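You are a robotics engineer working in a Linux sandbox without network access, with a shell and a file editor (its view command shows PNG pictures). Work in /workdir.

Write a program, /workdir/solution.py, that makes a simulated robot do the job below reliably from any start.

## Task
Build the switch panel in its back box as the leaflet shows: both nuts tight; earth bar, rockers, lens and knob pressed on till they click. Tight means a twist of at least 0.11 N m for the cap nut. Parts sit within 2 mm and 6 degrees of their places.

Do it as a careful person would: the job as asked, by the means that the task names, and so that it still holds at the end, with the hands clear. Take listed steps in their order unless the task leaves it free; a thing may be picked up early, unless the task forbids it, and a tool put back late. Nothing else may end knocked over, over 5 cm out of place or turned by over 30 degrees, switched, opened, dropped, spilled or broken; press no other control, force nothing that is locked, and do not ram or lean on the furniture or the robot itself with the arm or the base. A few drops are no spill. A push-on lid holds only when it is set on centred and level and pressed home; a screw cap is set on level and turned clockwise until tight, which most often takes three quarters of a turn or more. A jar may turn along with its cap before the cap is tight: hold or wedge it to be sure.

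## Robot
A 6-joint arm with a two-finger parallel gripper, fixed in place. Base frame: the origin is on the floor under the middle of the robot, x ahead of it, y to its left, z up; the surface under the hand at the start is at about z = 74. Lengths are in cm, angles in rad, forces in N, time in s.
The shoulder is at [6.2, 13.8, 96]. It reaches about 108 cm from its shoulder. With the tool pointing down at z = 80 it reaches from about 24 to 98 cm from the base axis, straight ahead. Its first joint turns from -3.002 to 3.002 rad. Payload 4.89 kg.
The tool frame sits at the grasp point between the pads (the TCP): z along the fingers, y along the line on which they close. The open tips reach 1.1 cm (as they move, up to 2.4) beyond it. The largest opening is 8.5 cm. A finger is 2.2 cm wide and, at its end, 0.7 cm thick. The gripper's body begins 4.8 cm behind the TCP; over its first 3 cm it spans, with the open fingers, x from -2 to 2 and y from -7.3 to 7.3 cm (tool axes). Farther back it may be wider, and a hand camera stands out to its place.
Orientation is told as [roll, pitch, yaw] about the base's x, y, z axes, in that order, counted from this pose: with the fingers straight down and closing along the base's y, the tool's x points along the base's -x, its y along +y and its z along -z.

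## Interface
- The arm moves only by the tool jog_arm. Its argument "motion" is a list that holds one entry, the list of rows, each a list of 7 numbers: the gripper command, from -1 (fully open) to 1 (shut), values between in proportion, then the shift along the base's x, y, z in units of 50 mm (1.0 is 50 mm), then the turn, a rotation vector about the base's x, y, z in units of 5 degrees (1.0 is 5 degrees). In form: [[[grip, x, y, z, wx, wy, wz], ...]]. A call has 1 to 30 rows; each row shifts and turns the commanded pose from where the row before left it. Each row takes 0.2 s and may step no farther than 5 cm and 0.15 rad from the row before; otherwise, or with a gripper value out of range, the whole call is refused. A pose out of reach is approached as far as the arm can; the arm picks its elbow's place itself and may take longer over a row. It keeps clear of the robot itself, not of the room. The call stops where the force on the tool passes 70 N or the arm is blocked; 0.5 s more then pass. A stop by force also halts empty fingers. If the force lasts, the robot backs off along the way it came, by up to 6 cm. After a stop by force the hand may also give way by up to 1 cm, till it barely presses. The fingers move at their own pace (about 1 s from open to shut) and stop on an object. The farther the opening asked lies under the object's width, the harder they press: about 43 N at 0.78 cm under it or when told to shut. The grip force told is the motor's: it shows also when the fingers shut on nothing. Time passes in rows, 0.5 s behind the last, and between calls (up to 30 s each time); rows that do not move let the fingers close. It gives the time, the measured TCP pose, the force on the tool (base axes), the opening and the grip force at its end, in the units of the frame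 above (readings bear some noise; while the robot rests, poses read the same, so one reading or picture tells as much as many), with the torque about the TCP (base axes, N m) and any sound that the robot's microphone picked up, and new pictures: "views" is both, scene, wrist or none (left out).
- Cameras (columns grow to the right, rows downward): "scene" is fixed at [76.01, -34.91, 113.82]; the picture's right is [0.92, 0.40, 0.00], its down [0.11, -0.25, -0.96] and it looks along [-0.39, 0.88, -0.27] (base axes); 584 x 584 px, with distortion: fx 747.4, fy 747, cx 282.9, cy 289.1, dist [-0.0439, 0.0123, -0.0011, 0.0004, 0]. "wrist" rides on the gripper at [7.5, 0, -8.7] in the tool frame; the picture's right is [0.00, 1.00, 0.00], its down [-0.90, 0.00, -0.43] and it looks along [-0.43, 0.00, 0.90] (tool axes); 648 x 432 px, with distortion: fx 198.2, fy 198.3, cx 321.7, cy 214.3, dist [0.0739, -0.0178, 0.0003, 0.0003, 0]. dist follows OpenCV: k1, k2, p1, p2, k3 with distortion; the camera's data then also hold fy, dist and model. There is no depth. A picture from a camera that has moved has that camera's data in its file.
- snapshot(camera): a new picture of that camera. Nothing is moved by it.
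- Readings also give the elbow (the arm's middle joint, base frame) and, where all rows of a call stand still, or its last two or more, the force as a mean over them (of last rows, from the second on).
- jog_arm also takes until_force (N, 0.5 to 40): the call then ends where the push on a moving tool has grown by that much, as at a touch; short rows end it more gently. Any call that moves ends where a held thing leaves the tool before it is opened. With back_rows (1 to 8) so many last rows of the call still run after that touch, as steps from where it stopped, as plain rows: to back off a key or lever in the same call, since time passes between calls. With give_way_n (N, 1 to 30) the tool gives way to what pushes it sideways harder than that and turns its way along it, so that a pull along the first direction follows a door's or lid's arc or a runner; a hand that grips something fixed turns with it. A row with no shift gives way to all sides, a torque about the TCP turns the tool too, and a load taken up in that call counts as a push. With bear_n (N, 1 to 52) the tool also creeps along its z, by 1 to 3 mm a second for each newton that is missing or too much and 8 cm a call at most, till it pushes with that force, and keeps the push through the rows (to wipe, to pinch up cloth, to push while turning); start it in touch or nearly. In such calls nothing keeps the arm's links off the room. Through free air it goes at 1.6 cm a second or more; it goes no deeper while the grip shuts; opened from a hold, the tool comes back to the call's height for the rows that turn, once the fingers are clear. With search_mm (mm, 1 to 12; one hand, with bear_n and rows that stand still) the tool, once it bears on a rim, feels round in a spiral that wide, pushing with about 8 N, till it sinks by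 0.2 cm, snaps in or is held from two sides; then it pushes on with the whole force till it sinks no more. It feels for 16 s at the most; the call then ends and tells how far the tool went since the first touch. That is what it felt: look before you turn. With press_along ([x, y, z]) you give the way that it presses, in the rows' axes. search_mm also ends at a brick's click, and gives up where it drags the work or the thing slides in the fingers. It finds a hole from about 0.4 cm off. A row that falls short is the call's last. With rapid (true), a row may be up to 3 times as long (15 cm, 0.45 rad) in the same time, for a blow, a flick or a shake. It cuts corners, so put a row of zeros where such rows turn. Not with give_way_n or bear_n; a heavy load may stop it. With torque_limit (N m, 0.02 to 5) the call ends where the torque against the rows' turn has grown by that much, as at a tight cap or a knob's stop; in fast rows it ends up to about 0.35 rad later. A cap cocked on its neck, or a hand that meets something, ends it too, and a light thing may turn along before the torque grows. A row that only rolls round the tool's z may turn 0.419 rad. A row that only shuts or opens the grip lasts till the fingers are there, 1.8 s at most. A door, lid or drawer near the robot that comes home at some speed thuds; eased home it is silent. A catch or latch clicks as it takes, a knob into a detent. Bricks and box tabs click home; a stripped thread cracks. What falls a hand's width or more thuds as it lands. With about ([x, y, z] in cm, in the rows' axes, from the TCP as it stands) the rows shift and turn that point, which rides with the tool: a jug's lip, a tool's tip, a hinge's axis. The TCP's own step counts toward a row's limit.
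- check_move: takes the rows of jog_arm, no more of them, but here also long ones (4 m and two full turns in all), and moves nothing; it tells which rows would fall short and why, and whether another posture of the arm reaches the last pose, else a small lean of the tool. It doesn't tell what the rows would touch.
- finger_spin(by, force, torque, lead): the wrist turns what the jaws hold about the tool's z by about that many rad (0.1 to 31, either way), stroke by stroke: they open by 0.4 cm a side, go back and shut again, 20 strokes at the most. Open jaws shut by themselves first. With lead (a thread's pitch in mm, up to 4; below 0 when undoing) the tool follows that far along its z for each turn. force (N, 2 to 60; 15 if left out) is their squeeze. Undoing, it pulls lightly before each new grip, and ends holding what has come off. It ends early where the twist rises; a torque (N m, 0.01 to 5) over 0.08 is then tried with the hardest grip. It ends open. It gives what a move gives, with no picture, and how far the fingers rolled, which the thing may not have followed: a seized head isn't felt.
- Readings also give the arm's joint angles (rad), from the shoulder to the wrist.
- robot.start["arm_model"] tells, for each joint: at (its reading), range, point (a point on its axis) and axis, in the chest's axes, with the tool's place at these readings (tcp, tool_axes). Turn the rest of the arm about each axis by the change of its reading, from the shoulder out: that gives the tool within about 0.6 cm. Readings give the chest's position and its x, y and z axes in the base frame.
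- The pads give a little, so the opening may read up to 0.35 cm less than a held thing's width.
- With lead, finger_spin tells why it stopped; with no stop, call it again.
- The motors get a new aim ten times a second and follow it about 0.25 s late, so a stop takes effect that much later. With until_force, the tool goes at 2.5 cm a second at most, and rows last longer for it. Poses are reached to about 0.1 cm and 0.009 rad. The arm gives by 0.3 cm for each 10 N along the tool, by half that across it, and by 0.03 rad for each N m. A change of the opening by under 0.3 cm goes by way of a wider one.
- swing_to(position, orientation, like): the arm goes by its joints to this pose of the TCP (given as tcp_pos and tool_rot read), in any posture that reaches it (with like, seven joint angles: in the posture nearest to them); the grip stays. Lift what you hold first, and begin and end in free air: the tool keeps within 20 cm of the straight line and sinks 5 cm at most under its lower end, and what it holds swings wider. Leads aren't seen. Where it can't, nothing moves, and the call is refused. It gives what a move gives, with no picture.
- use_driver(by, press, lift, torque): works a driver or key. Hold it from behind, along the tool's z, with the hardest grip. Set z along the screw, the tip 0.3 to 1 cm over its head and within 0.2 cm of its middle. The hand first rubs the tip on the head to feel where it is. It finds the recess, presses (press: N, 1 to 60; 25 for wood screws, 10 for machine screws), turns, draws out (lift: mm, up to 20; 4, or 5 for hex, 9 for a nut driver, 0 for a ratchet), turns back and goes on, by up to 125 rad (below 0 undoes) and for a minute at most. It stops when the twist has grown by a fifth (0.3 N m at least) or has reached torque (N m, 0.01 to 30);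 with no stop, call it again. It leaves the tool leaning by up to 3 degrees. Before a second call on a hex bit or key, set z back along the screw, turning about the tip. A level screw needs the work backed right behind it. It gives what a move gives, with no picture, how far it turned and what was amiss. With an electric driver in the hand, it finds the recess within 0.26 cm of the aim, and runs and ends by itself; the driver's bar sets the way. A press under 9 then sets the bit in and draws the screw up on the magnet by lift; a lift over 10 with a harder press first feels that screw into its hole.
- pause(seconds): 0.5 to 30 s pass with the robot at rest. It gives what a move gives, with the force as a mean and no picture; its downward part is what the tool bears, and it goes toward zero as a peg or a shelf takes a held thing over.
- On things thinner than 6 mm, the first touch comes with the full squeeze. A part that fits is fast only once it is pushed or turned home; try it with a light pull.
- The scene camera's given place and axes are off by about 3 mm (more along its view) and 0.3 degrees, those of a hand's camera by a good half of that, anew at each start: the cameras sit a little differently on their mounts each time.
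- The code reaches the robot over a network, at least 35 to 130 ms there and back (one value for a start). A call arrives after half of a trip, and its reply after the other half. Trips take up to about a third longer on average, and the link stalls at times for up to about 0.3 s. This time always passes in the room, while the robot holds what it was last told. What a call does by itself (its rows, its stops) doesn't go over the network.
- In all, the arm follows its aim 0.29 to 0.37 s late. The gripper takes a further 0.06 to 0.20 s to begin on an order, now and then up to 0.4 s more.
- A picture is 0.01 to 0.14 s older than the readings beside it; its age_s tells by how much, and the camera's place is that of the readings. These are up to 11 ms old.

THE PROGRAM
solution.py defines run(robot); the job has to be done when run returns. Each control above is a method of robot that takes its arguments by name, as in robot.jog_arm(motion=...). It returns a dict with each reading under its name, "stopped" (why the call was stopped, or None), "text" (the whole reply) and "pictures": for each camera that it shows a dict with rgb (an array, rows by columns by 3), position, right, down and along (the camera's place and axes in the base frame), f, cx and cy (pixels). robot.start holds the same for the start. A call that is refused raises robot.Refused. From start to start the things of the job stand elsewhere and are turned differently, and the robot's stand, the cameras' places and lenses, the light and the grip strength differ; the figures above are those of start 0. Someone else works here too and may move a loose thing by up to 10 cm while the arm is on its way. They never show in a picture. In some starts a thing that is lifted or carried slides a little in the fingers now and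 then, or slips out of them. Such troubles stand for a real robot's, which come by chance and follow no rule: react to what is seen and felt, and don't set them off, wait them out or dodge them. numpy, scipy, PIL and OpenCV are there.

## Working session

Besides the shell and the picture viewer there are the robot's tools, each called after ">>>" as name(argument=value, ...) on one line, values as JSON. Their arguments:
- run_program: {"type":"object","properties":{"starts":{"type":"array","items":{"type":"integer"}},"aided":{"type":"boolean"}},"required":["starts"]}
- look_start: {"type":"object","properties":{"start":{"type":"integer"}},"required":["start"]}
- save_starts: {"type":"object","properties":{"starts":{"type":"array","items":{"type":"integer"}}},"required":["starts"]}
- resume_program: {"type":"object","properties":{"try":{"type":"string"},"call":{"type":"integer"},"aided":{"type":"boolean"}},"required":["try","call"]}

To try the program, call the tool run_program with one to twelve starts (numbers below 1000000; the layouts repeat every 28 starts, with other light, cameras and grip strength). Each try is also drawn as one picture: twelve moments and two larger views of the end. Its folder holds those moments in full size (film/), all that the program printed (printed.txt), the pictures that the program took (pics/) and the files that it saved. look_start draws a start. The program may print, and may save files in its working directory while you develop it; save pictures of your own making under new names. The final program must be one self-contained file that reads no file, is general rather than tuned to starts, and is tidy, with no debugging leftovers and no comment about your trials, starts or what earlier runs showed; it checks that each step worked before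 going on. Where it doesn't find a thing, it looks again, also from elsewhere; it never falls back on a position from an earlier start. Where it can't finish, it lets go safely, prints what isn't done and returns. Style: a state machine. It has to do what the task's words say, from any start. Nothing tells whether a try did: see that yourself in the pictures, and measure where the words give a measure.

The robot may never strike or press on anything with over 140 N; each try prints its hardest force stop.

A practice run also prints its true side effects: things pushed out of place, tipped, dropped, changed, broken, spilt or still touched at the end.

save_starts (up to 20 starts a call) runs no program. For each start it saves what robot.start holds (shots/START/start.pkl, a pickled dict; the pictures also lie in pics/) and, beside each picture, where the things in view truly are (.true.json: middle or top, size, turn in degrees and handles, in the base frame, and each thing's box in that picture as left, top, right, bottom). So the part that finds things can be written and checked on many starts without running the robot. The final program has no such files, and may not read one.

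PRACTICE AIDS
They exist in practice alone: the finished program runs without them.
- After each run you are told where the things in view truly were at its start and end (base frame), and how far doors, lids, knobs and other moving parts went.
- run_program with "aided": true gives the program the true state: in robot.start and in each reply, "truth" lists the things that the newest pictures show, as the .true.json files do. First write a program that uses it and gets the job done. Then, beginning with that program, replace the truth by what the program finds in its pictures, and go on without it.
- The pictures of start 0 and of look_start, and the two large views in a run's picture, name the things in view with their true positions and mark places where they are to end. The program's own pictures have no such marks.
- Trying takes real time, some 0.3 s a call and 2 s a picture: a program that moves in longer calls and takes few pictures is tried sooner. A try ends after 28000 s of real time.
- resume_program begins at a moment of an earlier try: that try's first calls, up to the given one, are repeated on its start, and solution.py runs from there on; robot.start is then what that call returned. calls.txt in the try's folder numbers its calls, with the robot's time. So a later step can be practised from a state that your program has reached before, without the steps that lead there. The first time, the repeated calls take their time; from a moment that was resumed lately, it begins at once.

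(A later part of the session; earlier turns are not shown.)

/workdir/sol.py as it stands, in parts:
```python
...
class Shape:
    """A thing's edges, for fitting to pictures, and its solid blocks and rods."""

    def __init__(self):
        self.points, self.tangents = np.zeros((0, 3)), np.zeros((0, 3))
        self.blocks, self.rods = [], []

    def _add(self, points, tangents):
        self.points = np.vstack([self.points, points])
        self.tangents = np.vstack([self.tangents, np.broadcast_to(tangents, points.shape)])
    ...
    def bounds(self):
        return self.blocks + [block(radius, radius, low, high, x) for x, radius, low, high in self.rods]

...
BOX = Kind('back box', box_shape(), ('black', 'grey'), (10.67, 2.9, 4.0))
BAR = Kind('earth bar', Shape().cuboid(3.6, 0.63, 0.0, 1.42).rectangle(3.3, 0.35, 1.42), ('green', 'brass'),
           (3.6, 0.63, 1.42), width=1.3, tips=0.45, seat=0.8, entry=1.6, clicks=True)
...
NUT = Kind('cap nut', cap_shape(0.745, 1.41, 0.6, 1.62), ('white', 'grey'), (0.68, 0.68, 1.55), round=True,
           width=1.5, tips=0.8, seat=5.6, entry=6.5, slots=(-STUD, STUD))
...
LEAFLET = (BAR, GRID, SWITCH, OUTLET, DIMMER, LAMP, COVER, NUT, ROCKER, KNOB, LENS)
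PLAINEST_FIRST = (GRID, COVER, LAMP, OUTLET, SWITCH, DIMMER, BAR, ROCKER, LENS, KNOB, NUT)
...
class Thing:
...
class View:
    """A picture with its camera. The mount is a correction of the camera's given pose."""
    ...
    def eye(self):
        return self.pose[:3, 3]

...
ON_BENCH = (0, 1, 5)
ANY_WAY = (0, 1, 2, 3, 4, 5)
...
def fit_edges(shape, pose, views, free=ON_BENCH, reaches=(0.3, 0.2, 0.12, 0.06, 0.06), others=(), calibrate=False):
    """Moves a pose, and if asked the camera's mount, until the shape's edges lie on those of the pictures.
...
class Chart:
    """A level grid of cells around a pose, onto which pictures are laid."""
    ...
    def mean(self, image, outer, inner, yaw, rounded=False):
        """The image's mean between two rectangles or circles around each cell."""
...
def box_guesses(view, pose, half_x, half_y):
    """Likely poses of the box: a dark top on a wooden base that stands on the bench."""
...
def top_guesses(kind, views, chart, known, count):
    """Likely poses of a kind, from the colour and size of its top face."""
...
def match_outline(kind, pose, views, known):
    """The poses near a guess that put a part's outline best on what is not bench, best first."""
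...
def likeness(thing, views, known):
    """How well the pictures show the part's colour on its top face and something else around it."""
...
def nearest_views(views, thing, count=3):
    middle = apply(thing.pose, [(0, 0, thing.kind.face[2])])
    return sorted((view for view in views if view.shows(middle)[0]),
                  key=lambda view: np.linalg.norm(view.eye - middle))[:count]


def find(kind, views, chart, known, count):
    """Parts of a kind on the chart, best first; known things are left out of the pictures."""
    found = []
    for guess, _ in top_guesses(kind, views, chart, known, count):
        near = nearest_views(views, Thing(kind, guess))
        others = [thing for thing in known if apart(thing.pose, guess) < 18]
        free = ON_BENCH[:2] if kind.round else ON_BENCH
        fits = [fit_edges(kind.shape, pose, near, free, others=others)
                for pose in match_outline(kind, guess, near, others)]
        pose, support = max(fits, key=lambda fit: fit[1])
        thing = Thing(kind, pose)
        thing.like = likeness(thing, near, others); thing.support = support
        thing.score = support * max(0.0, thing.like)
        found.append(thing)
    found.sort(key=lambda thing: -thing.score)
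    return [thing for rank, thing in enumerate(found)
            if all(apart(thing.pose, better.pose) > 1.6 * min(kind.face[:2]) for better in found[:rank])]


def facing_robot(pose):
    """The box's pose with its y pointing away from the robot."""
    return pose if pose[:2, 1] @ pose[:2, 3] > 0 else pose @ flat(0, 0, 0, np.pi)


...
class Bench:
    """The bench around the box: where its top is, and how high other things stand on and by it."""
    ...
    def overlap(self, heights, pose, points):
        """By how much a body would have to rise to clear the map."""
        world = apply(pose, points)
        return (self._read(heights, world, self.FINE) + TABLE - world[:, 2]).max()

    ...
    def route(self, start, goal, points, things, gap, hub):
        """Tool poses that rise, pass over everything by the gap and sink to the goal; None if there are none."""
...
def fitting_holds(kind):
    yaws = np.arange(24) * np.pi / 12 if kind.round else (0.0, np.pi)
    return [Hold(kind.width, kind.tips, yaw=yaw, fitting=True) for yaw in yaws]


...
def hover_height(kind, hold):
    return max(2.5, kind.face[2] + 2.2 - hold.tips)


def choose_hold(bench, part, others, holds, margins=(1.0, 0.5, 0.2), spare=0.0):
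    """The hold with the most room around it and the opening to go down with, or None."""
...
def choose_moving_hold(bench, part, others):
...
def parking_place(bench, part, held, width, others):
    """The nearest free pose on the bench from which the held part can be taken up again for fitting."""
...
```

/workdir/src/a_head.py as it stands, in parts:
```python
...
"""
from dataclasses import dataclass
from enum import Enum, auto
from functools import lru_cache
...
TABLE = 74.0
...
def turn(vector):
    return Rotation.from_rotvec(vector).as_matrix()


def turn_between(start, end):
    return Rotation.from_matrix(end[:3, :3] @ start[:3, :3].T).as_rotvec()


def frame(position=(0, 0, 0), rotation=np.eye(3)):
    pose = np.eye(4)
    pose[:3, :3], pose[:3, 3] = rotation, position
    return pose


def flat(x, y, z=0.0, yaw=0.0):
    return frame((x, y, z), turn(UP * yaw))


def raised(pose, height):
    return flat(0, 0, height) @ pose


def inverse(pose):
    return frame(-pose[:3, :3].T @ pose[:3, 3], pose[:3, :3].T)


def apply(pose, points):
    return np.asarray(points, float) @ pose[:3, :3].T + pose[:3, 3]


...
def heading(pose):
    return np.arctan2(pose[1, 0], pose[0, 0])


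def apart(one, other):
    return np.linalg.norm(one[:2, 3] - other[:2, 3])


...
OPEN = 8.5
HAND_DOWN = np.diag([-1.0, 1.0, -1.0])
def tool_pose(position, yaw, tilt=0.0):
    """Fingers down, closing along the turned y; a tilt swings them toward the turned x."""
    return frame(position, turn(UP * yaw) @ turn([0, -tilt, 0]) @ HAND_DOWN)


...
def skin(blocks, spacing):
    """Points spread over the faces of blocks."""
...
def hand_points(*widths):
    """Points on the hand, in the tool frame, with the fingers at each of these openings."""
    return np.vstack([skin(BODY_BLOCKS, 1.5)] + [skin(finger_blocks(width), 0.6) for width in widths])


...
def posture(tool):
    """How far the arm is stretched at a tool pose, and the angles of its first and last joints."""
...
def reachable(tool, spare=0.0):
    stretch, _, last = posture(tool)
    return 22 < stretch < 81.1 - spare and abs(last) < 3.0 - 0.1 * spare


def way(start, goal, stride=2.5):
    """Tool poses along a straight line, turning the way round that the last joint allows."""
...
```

View /workdir/tmp/m.png

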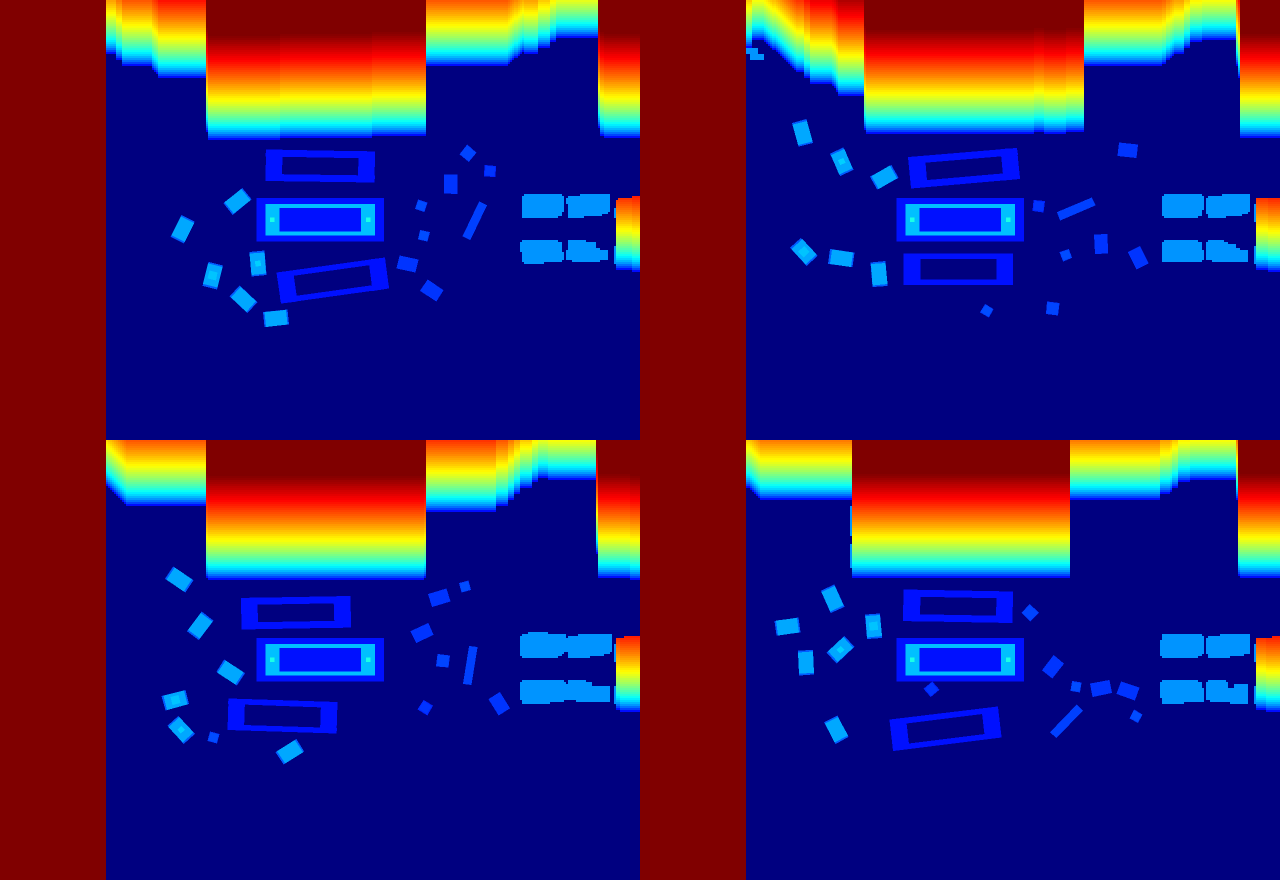

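```bash
cd /workdir; cat > src/f_arm.py <<'E'

# ---------------------------------------------------------------- the arm

SHUT = 0.0


class Arm:
    """Moves are told from the measured pose, so each one also takes out the error of the last."""

    def __init__(self, robot):
        self.robot = robot
        self.mount = np.eye(4)
        self.clicks = 0
        self._take(robot.start)
        self.opening = OPEN

    def _take(self, reply):
        self.reply = reply
        self.pose = frame(reply['tcp_pos'], Rotation.from_euler('xyz', reply['tool_rot']).as_matrix() @ HAND_DOWN)
        self.width = reply['width']
        self.clicks += any(line.startswith('heard') and ('snap' in line or 'click' in line)
                           for line in reply['text'].splitlines())
        return not reply['stopped']

    def follow(self, poses, rest=3, **options):
        """Goes through the poses and rests; tells whether it got there without a stop."""
        grip, rows = 1 - 2 * self.opening / OPEN, []
        for start, end in zip([self.pose] + poses, poses):
            rows.append([grip, *(end[:3, 3] - start[:3, 3]) / 5, *np.degrees(turn_between(start, end)) / 5])
        rows = np.array(rows + [[grip] + [0] * 6] * rest).tolist()
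        return all(self._take(self.robot.jog_arm(motion=[rows[first:first + 30]], **options))
                   for first in range(0, len(rows), 30))

    def move(self, goal, stride=2.5, **options):
        return self.follow(way(self.pose, goal, stride), **options)

    def rise(self, height, stride=1.0):
        return self.move(raised(self.pose, height), stride, rest=1)

    def grip(self, opening):
        self.opening = min(opening, OPEN)
        self.follow([], rest=4)

    def settle(self, goal, tolerance=0.03, turn_tolerance=0.004):
        """Takes out what is left of the way to a pose."""
        for _ in range(7):
            shift, twist = goal[:3, 3] - self.pose[:3, 3], turn_between(self.pose, goal)
            placed = np.hypot(*shift[:2]) < tolerance and abs(shift[2]) < 0.15
            aligned = abs(twist).max() < turn_tolerance
            if placed and aligned:
                break
            gain = 1.0 if np.linalg.norm(shift) > 0.2 else 0.7
            self.move(frame(self.pose[:3, 3] + gain * shift, turn(twist * gain * (not aligned)) @ self.pose[:3, :3]),
                      rest=2)

    def feel(self, goal, force, stride):
        """Goes slowly to a pose; tells whether it touched something on the way."""
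        return not self.move(goal, stride, rest=0, until_force=force)

    def press(self, force, **options):
        self.follow([], rest=8, bear_n=force, press_along=[0, 0, -1], **options)

    def ease(self):
        """Takes the push off the tool."""
        push = self.reply['ft_force'][2]
        if push > 2:
            self.rise(0.03 * (push - 1))

    def spin(self, angle, torque, lead):
        self._take(self.robot.finger_spin(by=angle, force=15, torque=torque, lead=lead))
        self.opening = min(self.width, OPEN)
        return self.reply['text']

    def look(self):
        return View(self.robot.snapshot(camera='wrist')['pictures']['wrist'], self.pose, self.width, self.mount)

E
cat > src/g_job.py <<'E'

# ---------------------------------------------------------------- the job

class State(Enum):
    LOCATE = auto()
    SURVEY = auto()
    CHOOSE = auto()
    APPROACH = auto()
    SEARCH = auto()
    GRASP = auto()
    PARK = auto()
    CARRY = auto()
    INSERT = auto()
    TIGHTEN = auto()
    RELEASE = auto()
    INSPECT = auto()
    GIVE_UP = auto()
    DONE = auto()


GOOD_SCORE = 0.25


class Job:
    def __init__(self, robot):
        self.robot, self.arm = robot, Arm(robot)
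        self.steps = [(kind, slot) for kind in LEAFLET for slot in kind.slots]
        self.box = self.bench = None
        self.loose, self.fitted = [], []
        self.part = self.hold = self.opening = None
        self.held = None        # the part's pose in the tool frame
        self.calibrated = False
        self.tries = Counter()

    def run(self):
        state = State.LOCATE
        while state is not State.DONE:
            self.tries[state] += 1
            state = getattr(self, state.name.lower())()

    # ------------------------------------------------------------ helpers

    def around(self):
        """Everything known, except the part in work."""
        return [thing for thing in [self.box] + self.fitted + self.loose if thing is not self.part]

    def over_box(self, x, y, z, yaw=0.0, tilt=0.0):
        """A tool pose in the box's frame; with no yaw the camera is on the robot's side."""
        return tool_pose(apply(self.box.pose, (x, y, z)), heading(self.box.pose) + np.pi / 2 + yaw, tilt)

    def place(self, height):
        """The pose of the part in work at its place, with its underside at a height."""
        return self.box.pose @ flat(self.steps[0][1], 0, height)

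    def travel(self, goal, opening=None):
        arm = self.arm
        arm.opening = arm.opening if opening is None else opening
        if self.held is None:
            points, gap = hand_points(round(min(arm.width, OPEN), 1), round(arm.opening, 1)), 2.0
        else:
            part = apply(self.held, skin(self.part.kind.shape.bounds(), 0.6))
            points, gap = np.vstack([hand_points(self.hold.width), part]), 1.0
        hub = apply(self.box.pose, (0, -12, 12))
        path = self.bench.route(arm.pose, goal, points, self.around(), gap, hub)
        return path is not None and arm.follow(path)

    def look_from(self, x, y, z, yaw=0.0, tilt=0.0):
        """A picture from a pose over the bench, or from as near to it as there is room and reach."""
        heights = self.bench.heights(self.around(), 1.0)
        for share in np.linspace(1, 0, 25):
            pose = self.over_box(x * share, y * share - 12 * (1 - share), z, yaw, tilt)
            if reachable(pose, 1.5) and self.bench.overlap(heights, pose, hand_points(OPEN)) < -1.5:
                self.travel(pose, OPEN)
                break
        return self.arm.look()

    def holding(self):
        return -0.4 < self.arm.width - self.hold.width < 0.25

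    def sight(self, view, reach):
        """The part in work as a picture shows it, where it was or within reach of there; else None."""
        kind, others = self.part.kind, self.around()
        thing = refit(kind, self.part.pose, [view], others)
        if thing.score > 0.38 and apart(thing.pose, self.part.pose) < 0.35:
            return thing
        found = find(kind, [view], Chart(self.part.pose, reach, reach, 0.15), others, 3)
        found = [thing for thing in found if thing.score > 0.35]
        return max(found, key=lambda thing: thing.score - 0.01 * apart(thing.pose, self.part.pose), default=None)

    def stayed(self, seen):
        """Takes over the part's pose as seen; tells whether that is where it was thought to be."""
        before, kind = self.part.pose, self.part.kind
        yaw = 0.0 if kind.round else wrap(heading(seen.pose) - heading(before), np.pi)
        self.part.pose = flat(*seen.pose[:3, 3], heading(before) + yaw)
        return apart(before, seen.pose) < 0.45 and abs(yaw) < 0.1

    # ------------------------------------------------------------ states

    def locate(self):
        """Finds the box with the fixed camera, or by turning the hand camera round the base."""
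        arm = self.arm
        scene = View(self.robot.snapshot(camera='scene')['pictures']['scene'])
        guesses = [facing_robot(pose) for pose, _ in box_guesses(scene, flat(55, 0, TABLE), 55, 100)[:1]]
        for guess in guesses + [flat(70 * np.cos(a), 70 * np.sin(a), TABLE, a - np.pi / 2) for a in (0, 0.7, -0.7)]:
            self.box = Thing(BOX, guess)
            lookout = next((pose for pose in (self.over_box(0, -back, 30) for back in range(8, 60, 2))
                            if reachable(pose, 2)), arm.pose)
            arm.move(lookout, 3.5)
            view = arm.look()
            for pose, _ in box_guesses(view, guess, 36, 30):
                pose, support = fit_edges(BOX.shape, facing_robot(pose), [view], reaches=(0.8, 0.5, 0.3, 0.2, 0.1))
                if support > 0.55:
                    self.box.pose = pose
                    self.bench = Bench(pose, [view], [self.box])
                    self.overview = view
                    return State.SURVEY
        print('The back box was not found.')
        return State.GIVE_UP

    def survey(self):
        """Looks over the whole bench and lists the loose parts. The first time, it also measures the box."""
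        if self.tries[State.SURVEY] > 4:
            return State.GIVE_UP
        shift = 5 * (self.tries[State.SURVEY] - 1)
        self.part = None
        views = [self.look_from(x, y, 22, tilt=tilt) for x, y, tilt in (
            (-26, -12, 0), (shift, -12, 0), (26 + shift, -12, 0), (26, 6, 0.25), (-shift, 6, 0.25), (-26, 6, 0.25))]
        if not self.calibrated:
            views += [self.look_from(x, y, 9.5, yaw, tilt) for x, y, yaw, tilt in (
                (-3, 0, np.pi / 2, 0), (0, 3, 0, 0), (0, 0, 0, 0.5), (3, 0, -np.pi / 2, 0))] + [self.overview]
            self.box.pose, support = fit_edges(BOX.shape, self.box.pose, views, calibrate=True,
                                               reaches=(0.45, 0.4, 0.3, 0.2, 0.12) + (0.06,) * 4)
            if support < 0.6:
                return State.SURVEY
            self.arm.mount, self.calibrated = inverse(views[0].given) @ views[0].pose, True
        middle, half = np.mean(self.bench.ends), np.ptp(self.bench.ends) / 2
        chart = Chart(self.box.pose @ flat(middle, self.bench.front + 25), half, 26)
        self.loose = []
        for kind in PLAINEST_FIRST:
            count = sum(wanted is kind for wanted, _ in self.steps)
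            if count:
                found = find(kind, views, chart, self.around(), count + 2)
                self.loose += [thing for thing in found[:count] if thing.score > GOOD_SCORE]
        self.bench = Bench(self.box.pose, views, self.around())
        return State.CHOOSE

    def choose(self):
        """Picks the part for the next step and a hold on it."""
        if not self.steps:
            return State.INSPECT
        if self.tries[State.CHOOSE] > 14:
            return State.GIVE_UP
        kind = self.steps[0][0]
        parts = sorted((thing for thing in self.loose if thing.kind is kind), key=lambda thing: -thing.score)
        if not parts:
            return State.SURVEY
        near = sorted((thing for thing in self.loose if thing not in parts and apart(thing.pose, parts[0].pose) < 14),
                      key=lambda thing: apart(thing.pose, parts[0].pose))
        for part, fitting in [(part, True) for part in parts] + [(part, False) for part in parts + near]:
            self.part = part
            choice = (choose_hold(self.bench, part, self.around(), fitting_holds(kind)) if fitting
                      else choose_moving_hold(self.bench, part, self.around()))
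            if choice:
                self.hold, self.opening = choice
                return State.APPROACH
        print(f'There is no room to take the {kind.name}.')
        return State.SURVEY

    def approach(self):
        """Goes over the part and looks whether it is still there."""
        hover = raised(self.hold.tool(self.part.pose), hover_height(self.part.kind, self.hold))
        if not self.travel(hover, self.opening):
            self.arm.rise(2)
            return State.SEARCH
        seen = self.sight(self.arm.look(), 12)
        if seen is None:
            return State.SEARCH
        return State.GRASP if self.stayed(seen) else State.CHOOSE

    def search(self):
        """Looks for a part that is not where it was, from higher up and from other sides."""
        x, y = apply(inverse(self.box.pose), self.part.pose[:3, 3])[:2]
        for back, aside in ((0, 0), (-8, 7), (7, -7)):
            seen = self.sight(self.look_from(x + aside, y + back, 17), 22)
            if seen:
                self.stayed(seen)
                return State.CHOOSE
        return State.SURVEY

    def grasp(self):
        """Goes down around the part, looks once more and shuts the fingers."""
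        arm, tool = self.arm, self.hold.tool(self.part.pose)
        height = hover_height(self.part.kind, self.hold)
        arm.settle(raised(tool, height), 0.12, 0.012)
        if not arm.feel(tool, 4, 0.25):
            arm.settle(tool, 0.15, 0.015)
            seen = self.sight(arm.look(), 3)
            if seen and self.stayed(seen):
                arm.grip(SHUT)
                if self.holding():
                    self.held = centred(inverse(arm.pose) @ self.part.pose, self.part.kind, self.hold)
                    return State.CARRY if self.hold.fitting else State.PARK
                arm.grip(self.opening)
        arm.rise(height)
        return State.APPROACH if self.tries[State.GRASP] % 3 else State.SEARCH

    def park(self):
        """Sets the held part down where it can be taken up well."""
        arm = self.arm
        self.part.pose = arm.pose @ self.held
        place = parking_place(self.bench, self.part, self.held, self.hold.width, self.around())
        if place is None:
            return State.GIVE_UP
        tool = place @ inverse(self.held)
        self.travel(raised(tool, 1.2))
        if not self.holding():
            return self.lost()
        arm.feel(raised(tool, -0.6), 3, 0.12)
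        self.let_go(1.2)
        self.part.pose = place
        arm.rise(hover_height(self.part.kind, self.hold))
        return State.CHOOSE

    def let_go(self, play):
        self.arm.ease()
        self.arm.grip(self.hold.width + play)
        self.held = None

    def lost(self):
        print(f'The {self.part.kind.name} slipped out of the fingers.')
        self.part.pose = flat(*self.arm.pose[:2, 3], TABLE)
        self.held = None
        self.arm.grip(self.opening)
        return State.SEARCH

    def fitting_tool(self, height):
        """The tool pose that brings the held part over its place."""
        tools = [self.place(height) @ flat(0, 0, 0, yaw - self.hold.yaw) @ inverse(self.held) for yaw in (0, np.pi)]
        return min(tools, key=lambda tool: abs(posture(tool)[2]))

    def carry(self):
        """Brings the part over its place and looks how it lies in the fingers."""
        arm, kind = self.arm, self.part.kind
        self.travel(self.fitting_tool(max(kind.entry, 4.2) + 0.8))
        if not self.holding():
            return self.lost()
        self.check_held(arm.look())
        return State.INSERT

    def check_held(self, view):
        pass

    def height_left(self):
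        return (self.arm.pose @ self.held)[2, 3] - self.place(self.part.kind.seat)[2, 3]

    def insert(self):
        """Lowers the part into its place and presses it home."""
        arm, kind = self.arm, self.part.kind
        above = self.fitting_tool(kind.entry + 0.4)
        arm.settle(self.fitting_tool(max(kind.entry, 4.2) + 0.4), 0.15)
        arm.move(above, 0.6)
        arm.settle(above)
        arm.clicks = 0
        arm.feel(raised(arm.pose, -self.height_left() - 0.4), 3, 0.12)
        self.note('touch')
        allowed = 0.65 if kind is NUT else 0.15
        if kind is not NUT:
            arm.press(10 if kind.clicks else 6)
            self.note('pressed')
        if self.height_left() > allowed:
            arm.press(12, search_mm=3)
            self.note('searched')
        if not self.holding():
            return self.lost()
        if self.height_left() > allowed:
            arm.rise(kind.entry - kind.seat + 1 - self.height_left())
            return State.CARRY if self.tries[State.INSERT] % 2 else State.PARK
        return State.TIGHTEN if kind is NUT else State.RELEASE

    def note(self, word):
        pass

    def tighten(self):
        arm = self.arm
        arm.ease()
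        for _ in range(6):
            text = arm.spin(20, 0.16, 0.8)
            print(text[text.find('chest axes'):][60:], arm.reply['stopped'], self.height_left())
            if arm.reply['stopped']:
                break
        return State.RELEASE

    def release(self):
        """Lets go, and looks whether the part sits in its place."""
        arm, kind = self.arm, self.part.kind
        self.let_go(0.6 if kind is BAR else 1.0)
        arm.rise(5.5 if kind is BAR else 3.0)
        self.check_seated(arm.look())
        self.part.pose = self.place(kind.seat)
        self.loose.remove(self.part)
        self.fitted.append(self.part)
        self.steps.pop(0)
        self.tries.clear()
        return State.CHOOSE

    def check_seated(self, view):
        pass

    def inspect(self):
        self.part = None
        self.look_from(0, 0, 14)
        return State.DONE

    def give_up(self):
        print('Not done: ' + ', '.join(kind.name for kind, _ in self.steps))
        return State.DONE


def centred(held, kind, hold):
    """The pose in the tool frame that a part takes as the fingers shut on it."""
    if not kind.round:
        across = held[:3, :3] @ (-np.sin(hold.yaw), np.cos(hold.yaw), 0)
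        held = frame(held[:3, 3], turn(np.cross(across, (0, 1, 0))) @ held[:3, :3])
    return frame((0, -apply(held, (hold.x, hold.y, 0))[1], 0)) @ held


def run(robot):
    Job(robot).run()
E
python3 - <<'E'
s=open('/workdir/src/a_head.py').read()
s=s.replace("from dataclasses import dataclass\n","from collections import Counter\nfrom dataclasses import dataclass\n")
open('/workdir/src/a_head.py','w').write(s)
s=open('/workdir/src/d_find.py').read()
a=s.index("def find("); b=s.index("    found.sort(")
s=s[:a]+'''def refit(kind, pose, views, known):
    """A part on the bench fitted from a pose close to it, with a score for how well the pictures show it."""
    others = [thing for thing in known if apart(thing.pose, pose) < 24]
    pose, support = fit_edges(kind.shape, pose, views, ON_BENCH[:2] if kind.round else ON_BENCH, others=others)
    return Thing(kind, pose, support * max(0.0, likeness(Thing(kind, pose), views, others)))


def find(kind, views, chart, known, count):
    """Parts of a kind on the chart, best first; known things are left out of the pictures."""
    found = []
    for guess, _ in top_guesses(kind, views, chart, known, count):
        near = nearest_views(views, Thing(kind, guess))
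        fits = [refit(kind, pose, near, known) for pose in match_outline(kind, guess, near, known)]
        found.append(max(fits, key=lambda thing: thing.score))
'''+s[b:]
open('/workdir/src/d_find.py','w').write(s)
E
cat > hook.py <<'E'


# ---- development hooks
import pickle, time, traceback
np.set_printoptions(suppress=True, linewidth=200)
LOG = []
def _d(a, b):
    d = inverse(a) @ b
    return '%s %s' % (d[:3, 3].round(2), np.degrees(Rotation.from_matrix(d[:3, :3]).as_rotvec()).round(1))
class Spy:
    def __init__(s, rb): s.rb = rb; s.start = rb.start; s.Refused = rb.Refused; s.n = 0; s.truth = None
    def __getattr__(s, k):
        f = getattr(s.rb, k)
        def g(**kw):
            r = f(**kw); s.n += 1
            if r.get('truth'): s.truth = r['truth']
            h = [l for l in r['text'].splitlines() if l.startswith('heard')]
            if r['stopped'] or h: print('   [%d] %s F%s w%.2f %s' % (s.n, str(r['stopped'])[:110], r['ft_force'], r['width'], h))
            return r
        return g
class Dev(Job):
    def __init__(s, robot):
        super().__init__(robot); look = s.arm.look
        def spy():
            v = look()
            LOG.append(dict(n=robot.n, state=s.now, tool=v.tool, width=v.width, mount=s.arm.mount, held=s.held, truth=robot.truth,
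                            part=s.part and (s.part.kind.name, s.part.pose), box=s.box.pose, slot=s.steps[0][1] if s.steps else None,
                            known=[(t.kind.name, t.pose) for t in s.around()]))
            return v
        s.arm.look = spy
        for st in State:
            n = st.name.lower()
            if hasattr(s, n): setattr(s, n, s.wrap(n, getattr(s, n)))
    def wrap(s, n, f):
        def g():
            s.now = n; r = f()
            if n == 'survey':
                print('box', s.box.pose[:3, 3].round(2), np.degrees(heading(s.box.pose)).round(2), 'mount', _d(np.eye(4), s.arm.mount), [(t.kind.name[:3], round(float(t.score), 2)) for t in s.loose])
            if n == 'choose' and r is State.APPROACH:
                h = s.hold; print('[%d] t%.0f %s @%s %s' % (s.robot.n, s.arm.reply['t'], s.part.kind.name, apply(s.bench.back, s.part.pose[:3, 3])[:2].round(1), 'fit' if h.fitting else 'MOVE w%.1f tilt %.2f' % (h.width, h.tilt)), s.opening)
            elif (n, r.name) not in (('approach', 'GRASP'), ('grasp', 'CARRY'), ('carry', 'INSERT'), ('insert', 'RELEASE'), ('release', 'CHOOSE')): print('  [%d] %s -> %s' % (s.robot.n, n, r.name))
            return r
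        return g
    def note(s, word):
        print('   %s left %.2f off %s F%s' % (word, s.height_left(), (inverse(s.place(0)) @ s.arm.pose @ s.held)[:2, 3].round(2), s.arm.reply['ft_force']))
    def check_held(s, v):
        p = v.tool @ s.held; q, sup = fit_edges(s.part.kind.shape, p, [v], ANY_WAY); print('   held w%.2f' % s.arm.width, _d(p, q), round(sup, 2))
    def check_seated(s, v):
        p = s.place(s.part.kind.seat); q, sup = fit_edges(s.part.kind.shape, p, [v], (0, 1, 2), others=s.around()); print('   seat', _d(p, q), round(sup, 2))
def run(robot):
    t = time.time(); spy = Spy(robot)
    try: Dev(spy).run()
    except Exception: traceback.print_exc(); print(traceback.format_exc())
    pickle.dump(LOG, open('log.pkl', 'wb'))
    print('calls', spy.n, 'real %.0f' % (time.time() - t), 'cpu %.0f' % time.process_time())
E
cat > build.sh <<'E'
#!/bin/bash
cd /workdir; cat src/[a-z]_*.py > sol.py; cat sol.py hook.py > solution.py
E
./build.sh; python3 -c "import solution"
```

```text
(no output)
```

>>> run_program(starts=[0], aided=true)

```text
start 0: the program ran to its end; ended at 1929 s after 830 calls; force stops 0; side effects: none; picture: runs/009_start0/film.png
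truly, at the start (base frame, cm): module grid middle [31.2, 56.4, 74.4], turned -48.0 degrees; lamp module middle [21.1, 73.5, 76.1], turned 133.0 degrees; switch module middle [14.1, 67.8, 75.7], turned -123.0 degrees; switch module middle [16.5, 79.2, 75.7], turned -48.0 degrees; switch module middle [26.0, 51.3, 75.7], turned 67.0 degrees; dimmer module middle [30.4, 96.9, 76.2], turned -171.0 degrees; outlet module middle [25.4, 80.5, 75.7], turned -34.0 degrees; cover plate middle [45.8, 72.8, 74.4], turned -42.0 degrees; earth bar middle [66.7, 46.8, 74.7], turned -99.0 degrees; cap nut middle [59.3, 41.1, 74.8], turned 54.0 degrees; cap nut middle [49.1, 51.7, 74.8], turned 91.0 degrees; rocker middle [41.7, 38.5, 74.7], turned 76.0 degrees; rocker middle [55.9, 46.6, 74.7], turned -49.0 degrees; rocker middle [43.8, 45.2, 74.7], turned -1.0 degrees; lamp lens middle [54.6, 56.1, 74.6], turned 163.0 degrees; dimmer knob middle [64.2, 53.3, 74.7], turned 70.0 degrees
truly, at the end (base frame, cm): module grid middle [39.3, 64.7, 78.4], turned -45.0 degrees; lamp module middle [34.7, 69.3, 78.8], turned 135.0 degrees; switch module middle [36.6, 67.5, 78.4], turned -45.0 degrees; switch module middle [38.4, 65.6, 78.4], turned -45.0 degrees; switch module middle [40.2, 63.8, 78.4], turned 135.0 degrees; dimmer module middle [42.0, 61.9, 78.9], turned -45.0 degrees; outlet module middle [43.8, 60.1, 78.4], turned -45.0 degrees; cover plate middle [39.3, 64.7, 79.2], turned -45.0 degrees; cap nut middle [46.0, 57.9, 80.4], turned -42.0 degrees; cap nut middle [32.5, 71.6, 80.4], turned 117.0 degrees; rocker middle [41.7, 38.5, 74.7], turned 76.0 degrees; rocker middle [55.9, 46.6, 74.7], turned -49.0 degrees; rocker middle [36.6, 67.5, 80.4], turned 135.0 degrees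; lamp lens middle [54.6, 56.1, 74.6], turned 163.0 degrees; dimmer knob middle [70.6, 54.5, 74.7], turned 90.0 degrees; rocker carton middle [71.8, 35.7, 75.0], turned -47.0 degrees

[569] t1463 rocker @[ 17.  -10.6] fit 5.0
   held w3.37 [-0.04 -0.04 -0.03] [-0.9 -1.4 -0.1] 1.0
   [584] stopped in row 8: the force on the tool changed by as much as was asked; the commanded pose now lies on the ro F[-1.5, 0.6, 1.0] w3.37 []
   touch left 0.11 off [-0.04  0.05] F[-1.5, 0.6, 1.0]
   [585] None F[-4.0, -3.6, 11.3] w3.37 ['heard: snap']
   pressed left -0.01 off [-0.04  0.02] F[-4.0, -3.6, 11.3]
   seat [ 0.04  0.07 -0.01] [0. 0. 0.] 0.98
[589] t1497 rocker @[24.6 -1. ] fit 5.0
  [592] approach -> SEARCH
  [594] search -> CHOOSE
[594] t1510 rocker @[24.6 -1. ] fit 5.0
  [600] grasp -> APPROACH
  [605] grasp -> APPROACH
  [610] grasp -> SEARCH
  [612] search -> CHOOSE
[612] t1542 rocker @[24.6 -1. ] fit 5.0
  [617] grasp -> APPROACH
  [622] grasp -> APPROACH
  [628] grasp -> SEARCH
  [630] search -> CHOOSE
[630] t1574 rocker @[24.6 -1. ] fit 5.0
  [636] grasp -> APPROACH
  [641] grasp -> APPROACH
  [646] grasp -> SEARCH
  [648] search -> CHOOSE
[648] t1606 rocker @[24.6 -1.1] fit 5.0
  [653] grasp -> APPROACH
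  [658] grasp -> APPROACH
  [663] grasp -> SEARCH
  [665] search -> CHOOSE
[665] t1637 rocker @[24.6 -1.1] fit 5.0
  [671] grasp -> APPROACH
  [676] grasp -> APPROACH
  [681] grasp -> SEARCH
  [683] search -> CHOOSE
[683] t1669 rocker @[24.6 -1.1] fit 5.0
  [689] grasp -> APPROACH
  [694] grasp -> APPROACH
  [699] grasp -> SEARCH
  [701] search -> CHOOSE
[701] t1701 rocker @[24.6 -1. ] fit 5.0
  [707] grasp -> APPROACH
  [712] grasp -> APPROACH
  [717] grasp -> SEARCH
  [719] search -> CHOOSE
[719] t1733 rocker @[24.6 -1.1] fit 5.0
  [725] grasp -> APPROACH
  [730] grasp -> APPROACH
  [736] grasp -> SEARCH
  [738] search -> CHOOSE
[738] t1766 rocker @[24.6 -1. ] fit 5.0
  [744] grasp -> APPROACH
  [749] grasp -> APPROACH
  [754] grasp -> SEARCH
  [756] search -> CHOOSE
[756] t1798 rocker @[24.6 -1. ] fit 5.0
  [762] grasp -> APPROACH
  [767] grasp -> APPROACH
  [773] grasp -> SEARCH
  [775] search -> CHOOSE
[775] t1831 rocker @[24.6 -1.1] fit 5.0
  [781] grasp -> APPROACH
  [786] grasp -> APPROACH
  [792] grasp -> SEARCH
  [794] search -> CHOOSE
[794] t1865 rocker @[24.6 -1. ] fit 5.0
  [800] grasp -> APPROACH
  [805] grasp -> APPROACH
  [811] grasp -> SEARCH
  [813] search -> CHOOSE
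[813] t1898 rocker @[24.6 -1.1] fit 5.0
  [818] grasp -> APPROACH
  [823] grasp -> APPROACH
  [828] grasp -> SEARCH
  [830] search -> CHOOSE
  [830] choose -> GIVE_UP
Not done: rocker, rocker, knob, lens
  [830] give_up -> DONE
calls 830 real 2099 cpu 180
```

```bash
cd /workdir; sed -e 's/stopped in row \([0-9]*\): the force on the tool changed by as much as was asked.*lies on the ro/touch\1/' runs/009_start0/printed.txt | cut -c1-420 | sed -n 1,135p
```

```text
  [3] locate -> SURVEY
box [39.3  64.71 74.  ] -44.98 mount [ 0.07 -0.16 -0.05] [ 0.  -0.2 -0.1] [('gri', 0.82), ('cov', 0.94), ('lam', 0.3), ('out', 0.44), ('swi', 0.65), ('swi', 0.6), ('dim', 0.58), ('ear', 0.57), ('roc', 0.83), ('roc', 0.61), ('roc', 0.54), ('len', 0.77), ('kno', 0.67), ('cap', 0.74), ('cap', 0.63)]
  [23] survey -> CHOOSE
[23] t54 earth bar @[32.1  6.8] fit 2.9
   held w1.27 [-0.04 -0.    0.33] [ 0.3 -1.8 -0. ] 0.98
   [44] stopped in row 12: the force on the tool changed by as much as was asked; the commanded pose now lies on the r F[-0.4, -0.9, 1.2] w1.27 []
   touch left 0.11 off [-0.05 -0.08] F[-0.4, -0.9, 1.2]
   [45] None F[-1.5, -2.4, 8.8] w1.27 ['heard: snap']
   pressed left 0.00 off [-0.04 -0.09] F[-1.5, -2.4, 8.8]
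   seat [ 0.16 -0.05  0.65] [0. 0. 0.] 0.9
[49] t129 grid @[  0.1 -11.6] fit 7.4
   held w5.81 [-0.01 -0.04  0.02] [-0.4 -0.  -0.1] 0.94
   [64] stopped in row 28: the force on the tool changed by as much as was asked; the commanded pose now lies on the r F[-0.9, 0.6, 0.9] w5.81 []
   touch left -0.01 off [-0.05  0.01] F[-0.9, 0.6, 0.9]
   pressed left -0.01 off [-0.05  0.01] F[-0.7, -1.7, 5.9]
   seat [-0.01  0.05  0.02] [0. 0. 0.] 0.84
[69] t164 switch @[-20.  -15.6] fit 5.4
  [76] grasp -> APPROACH
   held w3.80 [-0.15 -0.03  0.15] [ 0.4 -1.7  0.5] 0.77
   [93] touch8 F[0.6, 0.2, -1.4] w3.80 []
   touch left 1.79 off [ 0.   -0.14] F[0.6, 0.2, -1.4]
   pressed left 1.79 off [ 0.04 -0.05] F[-1.0, -0.6, 6.7]
   [95] stopped in row 8: it sank and bears again, or is held from two sides; the commanded pose is now the measured o F[-0.3, 0.0, 0.5] w3.80 []
   searched left -0.01 off [-0.11 -0.02] F[-0.3, 0.0, 0.5]
   seat [ 0.18 -0.02  0.3 ] [0. 0. 0.] 0.59
[98] t213 switch @[-26.3  -5.8] fit 5.4
  [104] grasp -> APPROACH
  [109] grasp -> APPROACH
   held w3.82 [0.04 0.02 0.15] [-0.6  1.8  0.2] 0.82
   [132] stopped in row 23: the force on the tool changed by as much as was asked; the commanded pose now lies on the r F[0.2, 0.5, 0.4] w3.82 []
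   touch left 0.02 off [0.02 0.04] F[0.2, 0.5, 0.4]
   pressed left -0.00 off [0.03 0.04] F[-0.7, -1.2, 6.3]
   seat [0.09 0.1  0.02] [0. 0. 0.] 0.75
  [137] choose -> SURVEY
box [39.3  64.71 74.  ] -44.98 mount [ 0.07 -0.16 -0.05] [ 0.  -0.2 -0.1] [('cov', 0.92), ('out', 0.54), ('swi', 0.54), ('dim', 0.59), ('roc', 0.82), ('roc', 0.76), ('roc', 0.63), ('len', 0.75), ('kno', 0.56), ('cap', 0.71), ('cap', 0.65)]
  [149] survey -> CHOOSE
[149] t305 switch @[  0.2 -18.8] fit 5.4
  [155] grasp -> APPROACH
   held w3.79 [-0.11  0.01  0.23] [ 0.5 -1.7  1.2] 0.77
   [173] stopped in row 23: the force on the tool changed by as much as was asked; the commanded pose now lies on the r F[0.7, 0.2, 0.4] w3.79 []
   touch left 0.00 off [-0.08 -0.01] F[0.7, 0.2, 0.4]
   pressed left -0.01 off [-0.07 -0.  ] F[-1.1, -1.0, 5.1]
   seat [0.07 0.05 0.14] [0. 0. 0.] 0.67
[178] t384 outlet @[-21.    1.4] fit 5.4
  [184] grasp -> APPROACH
  [190] grasp -> APPROACH
  [195] grasp -> SEARCH
  [197] search -> CHOOSE
[197] t419 outlet @[-21.    1.4] fit 5.4
  [203] grasp -> APPROACH
  [209] grasp -> APPROACH
  [214] grasp -> SEARCH
  [216] search -> CHOOSE
[216] t456 outlet @[-21.    1.4] fit 5.4
  [222] grasp -> APPROACH
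  [228] grasp -> APPROACH
  [233] grasp -> SEARCH
  [235] search -> CHOOSE
[235] t492 outlet @[-21.    1.4] fit 5.4
  [241] grasp -> APPROACH
  [247] grasp -> APPROACH
  [252] grasp -> SEARCH
  [254] search -> CHOOSE
[254] t528 outlet @[-21.    1.4] fit 5.4
  [260] grasp -> APPROACH
  [265] grasp -> APPROACH
  [270] grasp -> SEARCH
  [272] search -> CHOOSE
[272] t563 outlet @[-21.    1.4] fit 5.4
  [279] grasp -> APPROACH
   held w3.81 [-0.01  0.    0.16] [-0.4  2.6 -0. ] 0.85
   [291] stopped in row 23: the force on the tool changed by as much as was asked; the commanded pose now lies on the r F[0.3, 0.4, 0.9] w3.81 []
   touch left 0.01 off [-0.03 -0.01] F[0.3, 0.4, 0.9]
   pressed left -0.00 off [-0.04  0.01] F[-0.5, -0.8, 4.2]
   seat [0.05 0.02 0.07] [0. 0. 0.] 0.74
[296] t608 dimmer @[-29.   16.6] MOVE w2.5 tilt 0.52 4.1
  [303] grasp -> PARK
   [305] stopped in row 14: the force on the tool changed by as much as was asked; the commanded pose now lies on the r F[0.1, -0.5, 0.6] w2.48 []
  [307] park -> CHOOSE
[307] t633 dimmer @[-20.4   7.8] fit 5.4
   held w3.77 [-0.13 -0.03  0.27] [0.2 0.1 0.5] 0.72
   [324] stopped in row 24: the force on the tool changed by as much as was asked; the commanded pose now lies on the r F[-0.3, 0.9, 0.5] w3.77 []
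   touch left 0.02 off [0.02 0.  ] F[-0.3, 0.9, 0.5]
   pressed left 0.01 off [ 0.01 -0.01] F[0.0, -0.8, 5.9]
   seat [ 0.11  0.02 -0.05] [0. 0. 0.] 0.86
  [329] choose -> SURVEY
box [39.3  64.71 74.  ] -44.98 mount [ 0.07 -0.16 -0.05] [ 0.  -0.2 -0.1] [('cov', 0.92), ('roc', 0.83), ('roc', 0.81), ('roc', 0.68), ('len', 0.77), ('kno', 0.45), ('cap', 0.74), ('cap', 0.67)]
  [341] survey -> CHOOSE
  [341] choose -> SURVEY
box [39.3  64.71 74.  ] -44.98 mount [ 0.07 -0.16 -0.05] [ 0.  -0.2 -0.1] [('cov', 0.92), ('lam', 0.33), ('roc', 0.82), ('roc', 0.76), ('roc', 0.63), ('len', 0.76), ('kno', 0.57), ('cap', 0.71), ('cap', 0.69)]
  [353] survey -> CHOOSE
[353] t746 lamp @[-19.   -6.6] fit 5.4
  [358] grasp -> APPROACH
  [364] grasp -> APPROACH
  [369] grasp -> SEARCH
  [371] search -> CHOOSE
[371] t798 lamp @[-19.   -6.6] fit 5.4
  [376] grasp -> APPROACH
  [383] grasp -> APPROACH
  [388] grasp -> SEARCH
  [390] search -> CHOOSE
[390] t833 lamp @[-19.   -6.6] fit 5.4
  [396] grasp -> APPROACH
  [402] grasp -> APPROACH
  [407] grasp -> SEARCH
  [409] search -> CHOOSE
[409] t869 lamp @[-19.   -6.6] fit 5.4
  [414] grasp -> APPROACH
  [419] grasp -> APPROACH
  [424] grasp -> SEARCH
  [426] search -> CHOOSE
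[426] t902 lamp @[-19.   -6.6] fit 5.4
  [432] grasp -> APPROACH
  [438] grasp -> APPROACH
  [443] grasp -> SEARCH
  [445] search -> CHOOSE
[445] t938 lamp @[-19.   -6.6] fit 5.4
  [452] grasp -> APPROACH
  [457] grasp -> APPROACH
  [464] grasp -> SEARCH
  [466] search -> CHOOSE
[466] t976 lamp @[-19.   -6.6] fit 5.4
  [471] grasp -> APPROACH
  [477] grasp -> APPROACH
  [484] grasp -> SEARCH
  [486] search -> CHOOSE
[486] t1013 lamp @[-19.   -6.6] fit 5.4
   held w3.78 [0.13 0.07 0.33] [0.1 0.1 0.2] 0.7
   [497] stopped in row 24: the force on the tool changed by as much as was asked; the commanded pose now lies on the r F[-0.2, 0.5, 0.4] w3.78 []
   touch left 0.00 off [ 0.01 -0.02] F[-0.2, 0.5, 0.4]
   pressed left -0.01 off [ 0.01 -0.02] F[-1.2, 1.5, 4.0]
   seat [-0.12  0.   -0.31] [0. 0. 0.] 0.71
[502] t1045 cover @[-1.1 10.4] fit 6.6
   held w5.82 [ 0.04  0.04 -0.15] [-0.4 -1.5 -0.1] 0.94
   [519] stopped in row 20: the force on the tool changed by as much as was asked; the commanded pose now lies on the r F[0.1, -0.6, 0.6] w5.82 []
```

```bash
cd /workdir; sed -e 's/stopped in row \([0-9]*\): the force on the tool changed by as much as was asked.* F\[/touch\1 F[/' runs/009_start0/printed.txt | cut -c1-520 | sed -n 136,172p; ls runs/009_start0 | head; sed -n 535,570p runs/009_start0/calls.txt | tr '\n' ';'
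```

```text
   touch left -0.01 off [ 0.02 -0.01] F[0.1, -0.6, 0.6]
   pressed left -0.02 off [0.02 0.  ] F[0.7, -1.0, 5.0]
   seat [0.04 0.08 0.01] [0. 0. 0.] 0.96
[524] t1082 cap nut @[16.1 -2.2] fit 3.1
   held w1.46 [ 0.05  0.1  -0.1 ] [ 1.5 -0.3 -0. ] 0.9
   [538] touch9 F[-0.3, -0.2, 0.1] w1.46 []
   touch left 0.51 off [-0.09  0.  ] F[-0.3, -0.2, 0.1]
  [538] insert -> TIGHTEN
0]]
fingers rolled: 19.722
strokes: 7 None 0.3011805286027851
0]]
fingers rolled: 15.708
strokes: 6 None 0.2406724451403761
   [541] the twist at the wrist rose to the torque asked for F[-0.2, 0.4, 0.4] w2.24 []
0]]
fingers rolled: 2.269
strokes: 3
stopped: the twist at the wrist rose to the torque asked for the twist at the wrist rose to the torque asked for 0.23973908166765057
  [541] tighten -> RELEASE
   seat [-0.07 -0.02  0.19] [0. 0. 0.] 0.9
[544] t1263 cap nut @[30.9 -2.5] fit 3.1
   held w1.48 [-0.06 -0.01  0.14] [ 2.6  0.2 -0. ] 0.89
   [562] touch7 F[-0.3, 0.6, -0.9] w1.48 []
   touch left 0.83 off [-0.06  0.11] F[-0.3, 0.6, -0.9]
   [563] stopped in row 8: it sank and bears again, or is held from two sides; the commanded pose is now the measured o F[-1.7, -0.3, 0.5] w1.48 []
   searched left 0.57 off [0.   0.19] F[-1.7, -0.3, 0.5]
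  [563] insert -> TIGHTEN
0]]
fingers rolled: 16.755
strokes: 6 None 0.4098309678239218
0]]
fingers rolled: 15.708
strokes: 6 None 0.1201259541498132
   [566] the twist at the wrist rose to the torque asked for F[0.5, 0.5, 0.5] w2.24 []
0]]
fingers rolled: 5.445
calls.txt
film
film.png
log.pkl
pics
printed.txt
solution.py
535 1104.1 s jog_arm;536 1105.3 s jog_arm;537 1106.6 s jog_arm;538 1109.0 s jog_arm;539 1172.8 s finger_spin;540 1235.3 s finger_spin;541 1259.7 s finger_spin;542 1261.2 s jog_arm;543 1262.8 s jog_arm;544 1262.9 s snapshot;545 1269.0 s jog_arm;546 1269.1 s snapshot;547 1272.4 s jog_arm;548 1272.5 s snapshot;549 1274.5 s jog_arm;550 1279.0 s jog_arm;551 1279.0 s snapshot;552 1280.3 s jog_arm;553 1281.5 s jog_arm;554 1283.0 s jog_arm;555 1284.3 s jog_arm;556 1285.5 s jog_arm;557 1286.8 s jog_arm;558 1288.0 s jog_arm;559 1289.3 s jog_arm;560 1290.5 s jog_arm;561 1291.8 s jog_arm;562 1293.6 s jog_arm;563 1302.6 s jog_arm;564 1363.1 s finger_spin;565 1423.9 s finger_spin;566 1459.9 s finger_spin;567 1461.3 s jog_arm;568 1463.0 s jog_arm;569 1463.0 s snapshot;570 1466.6 s jog_arm;
```

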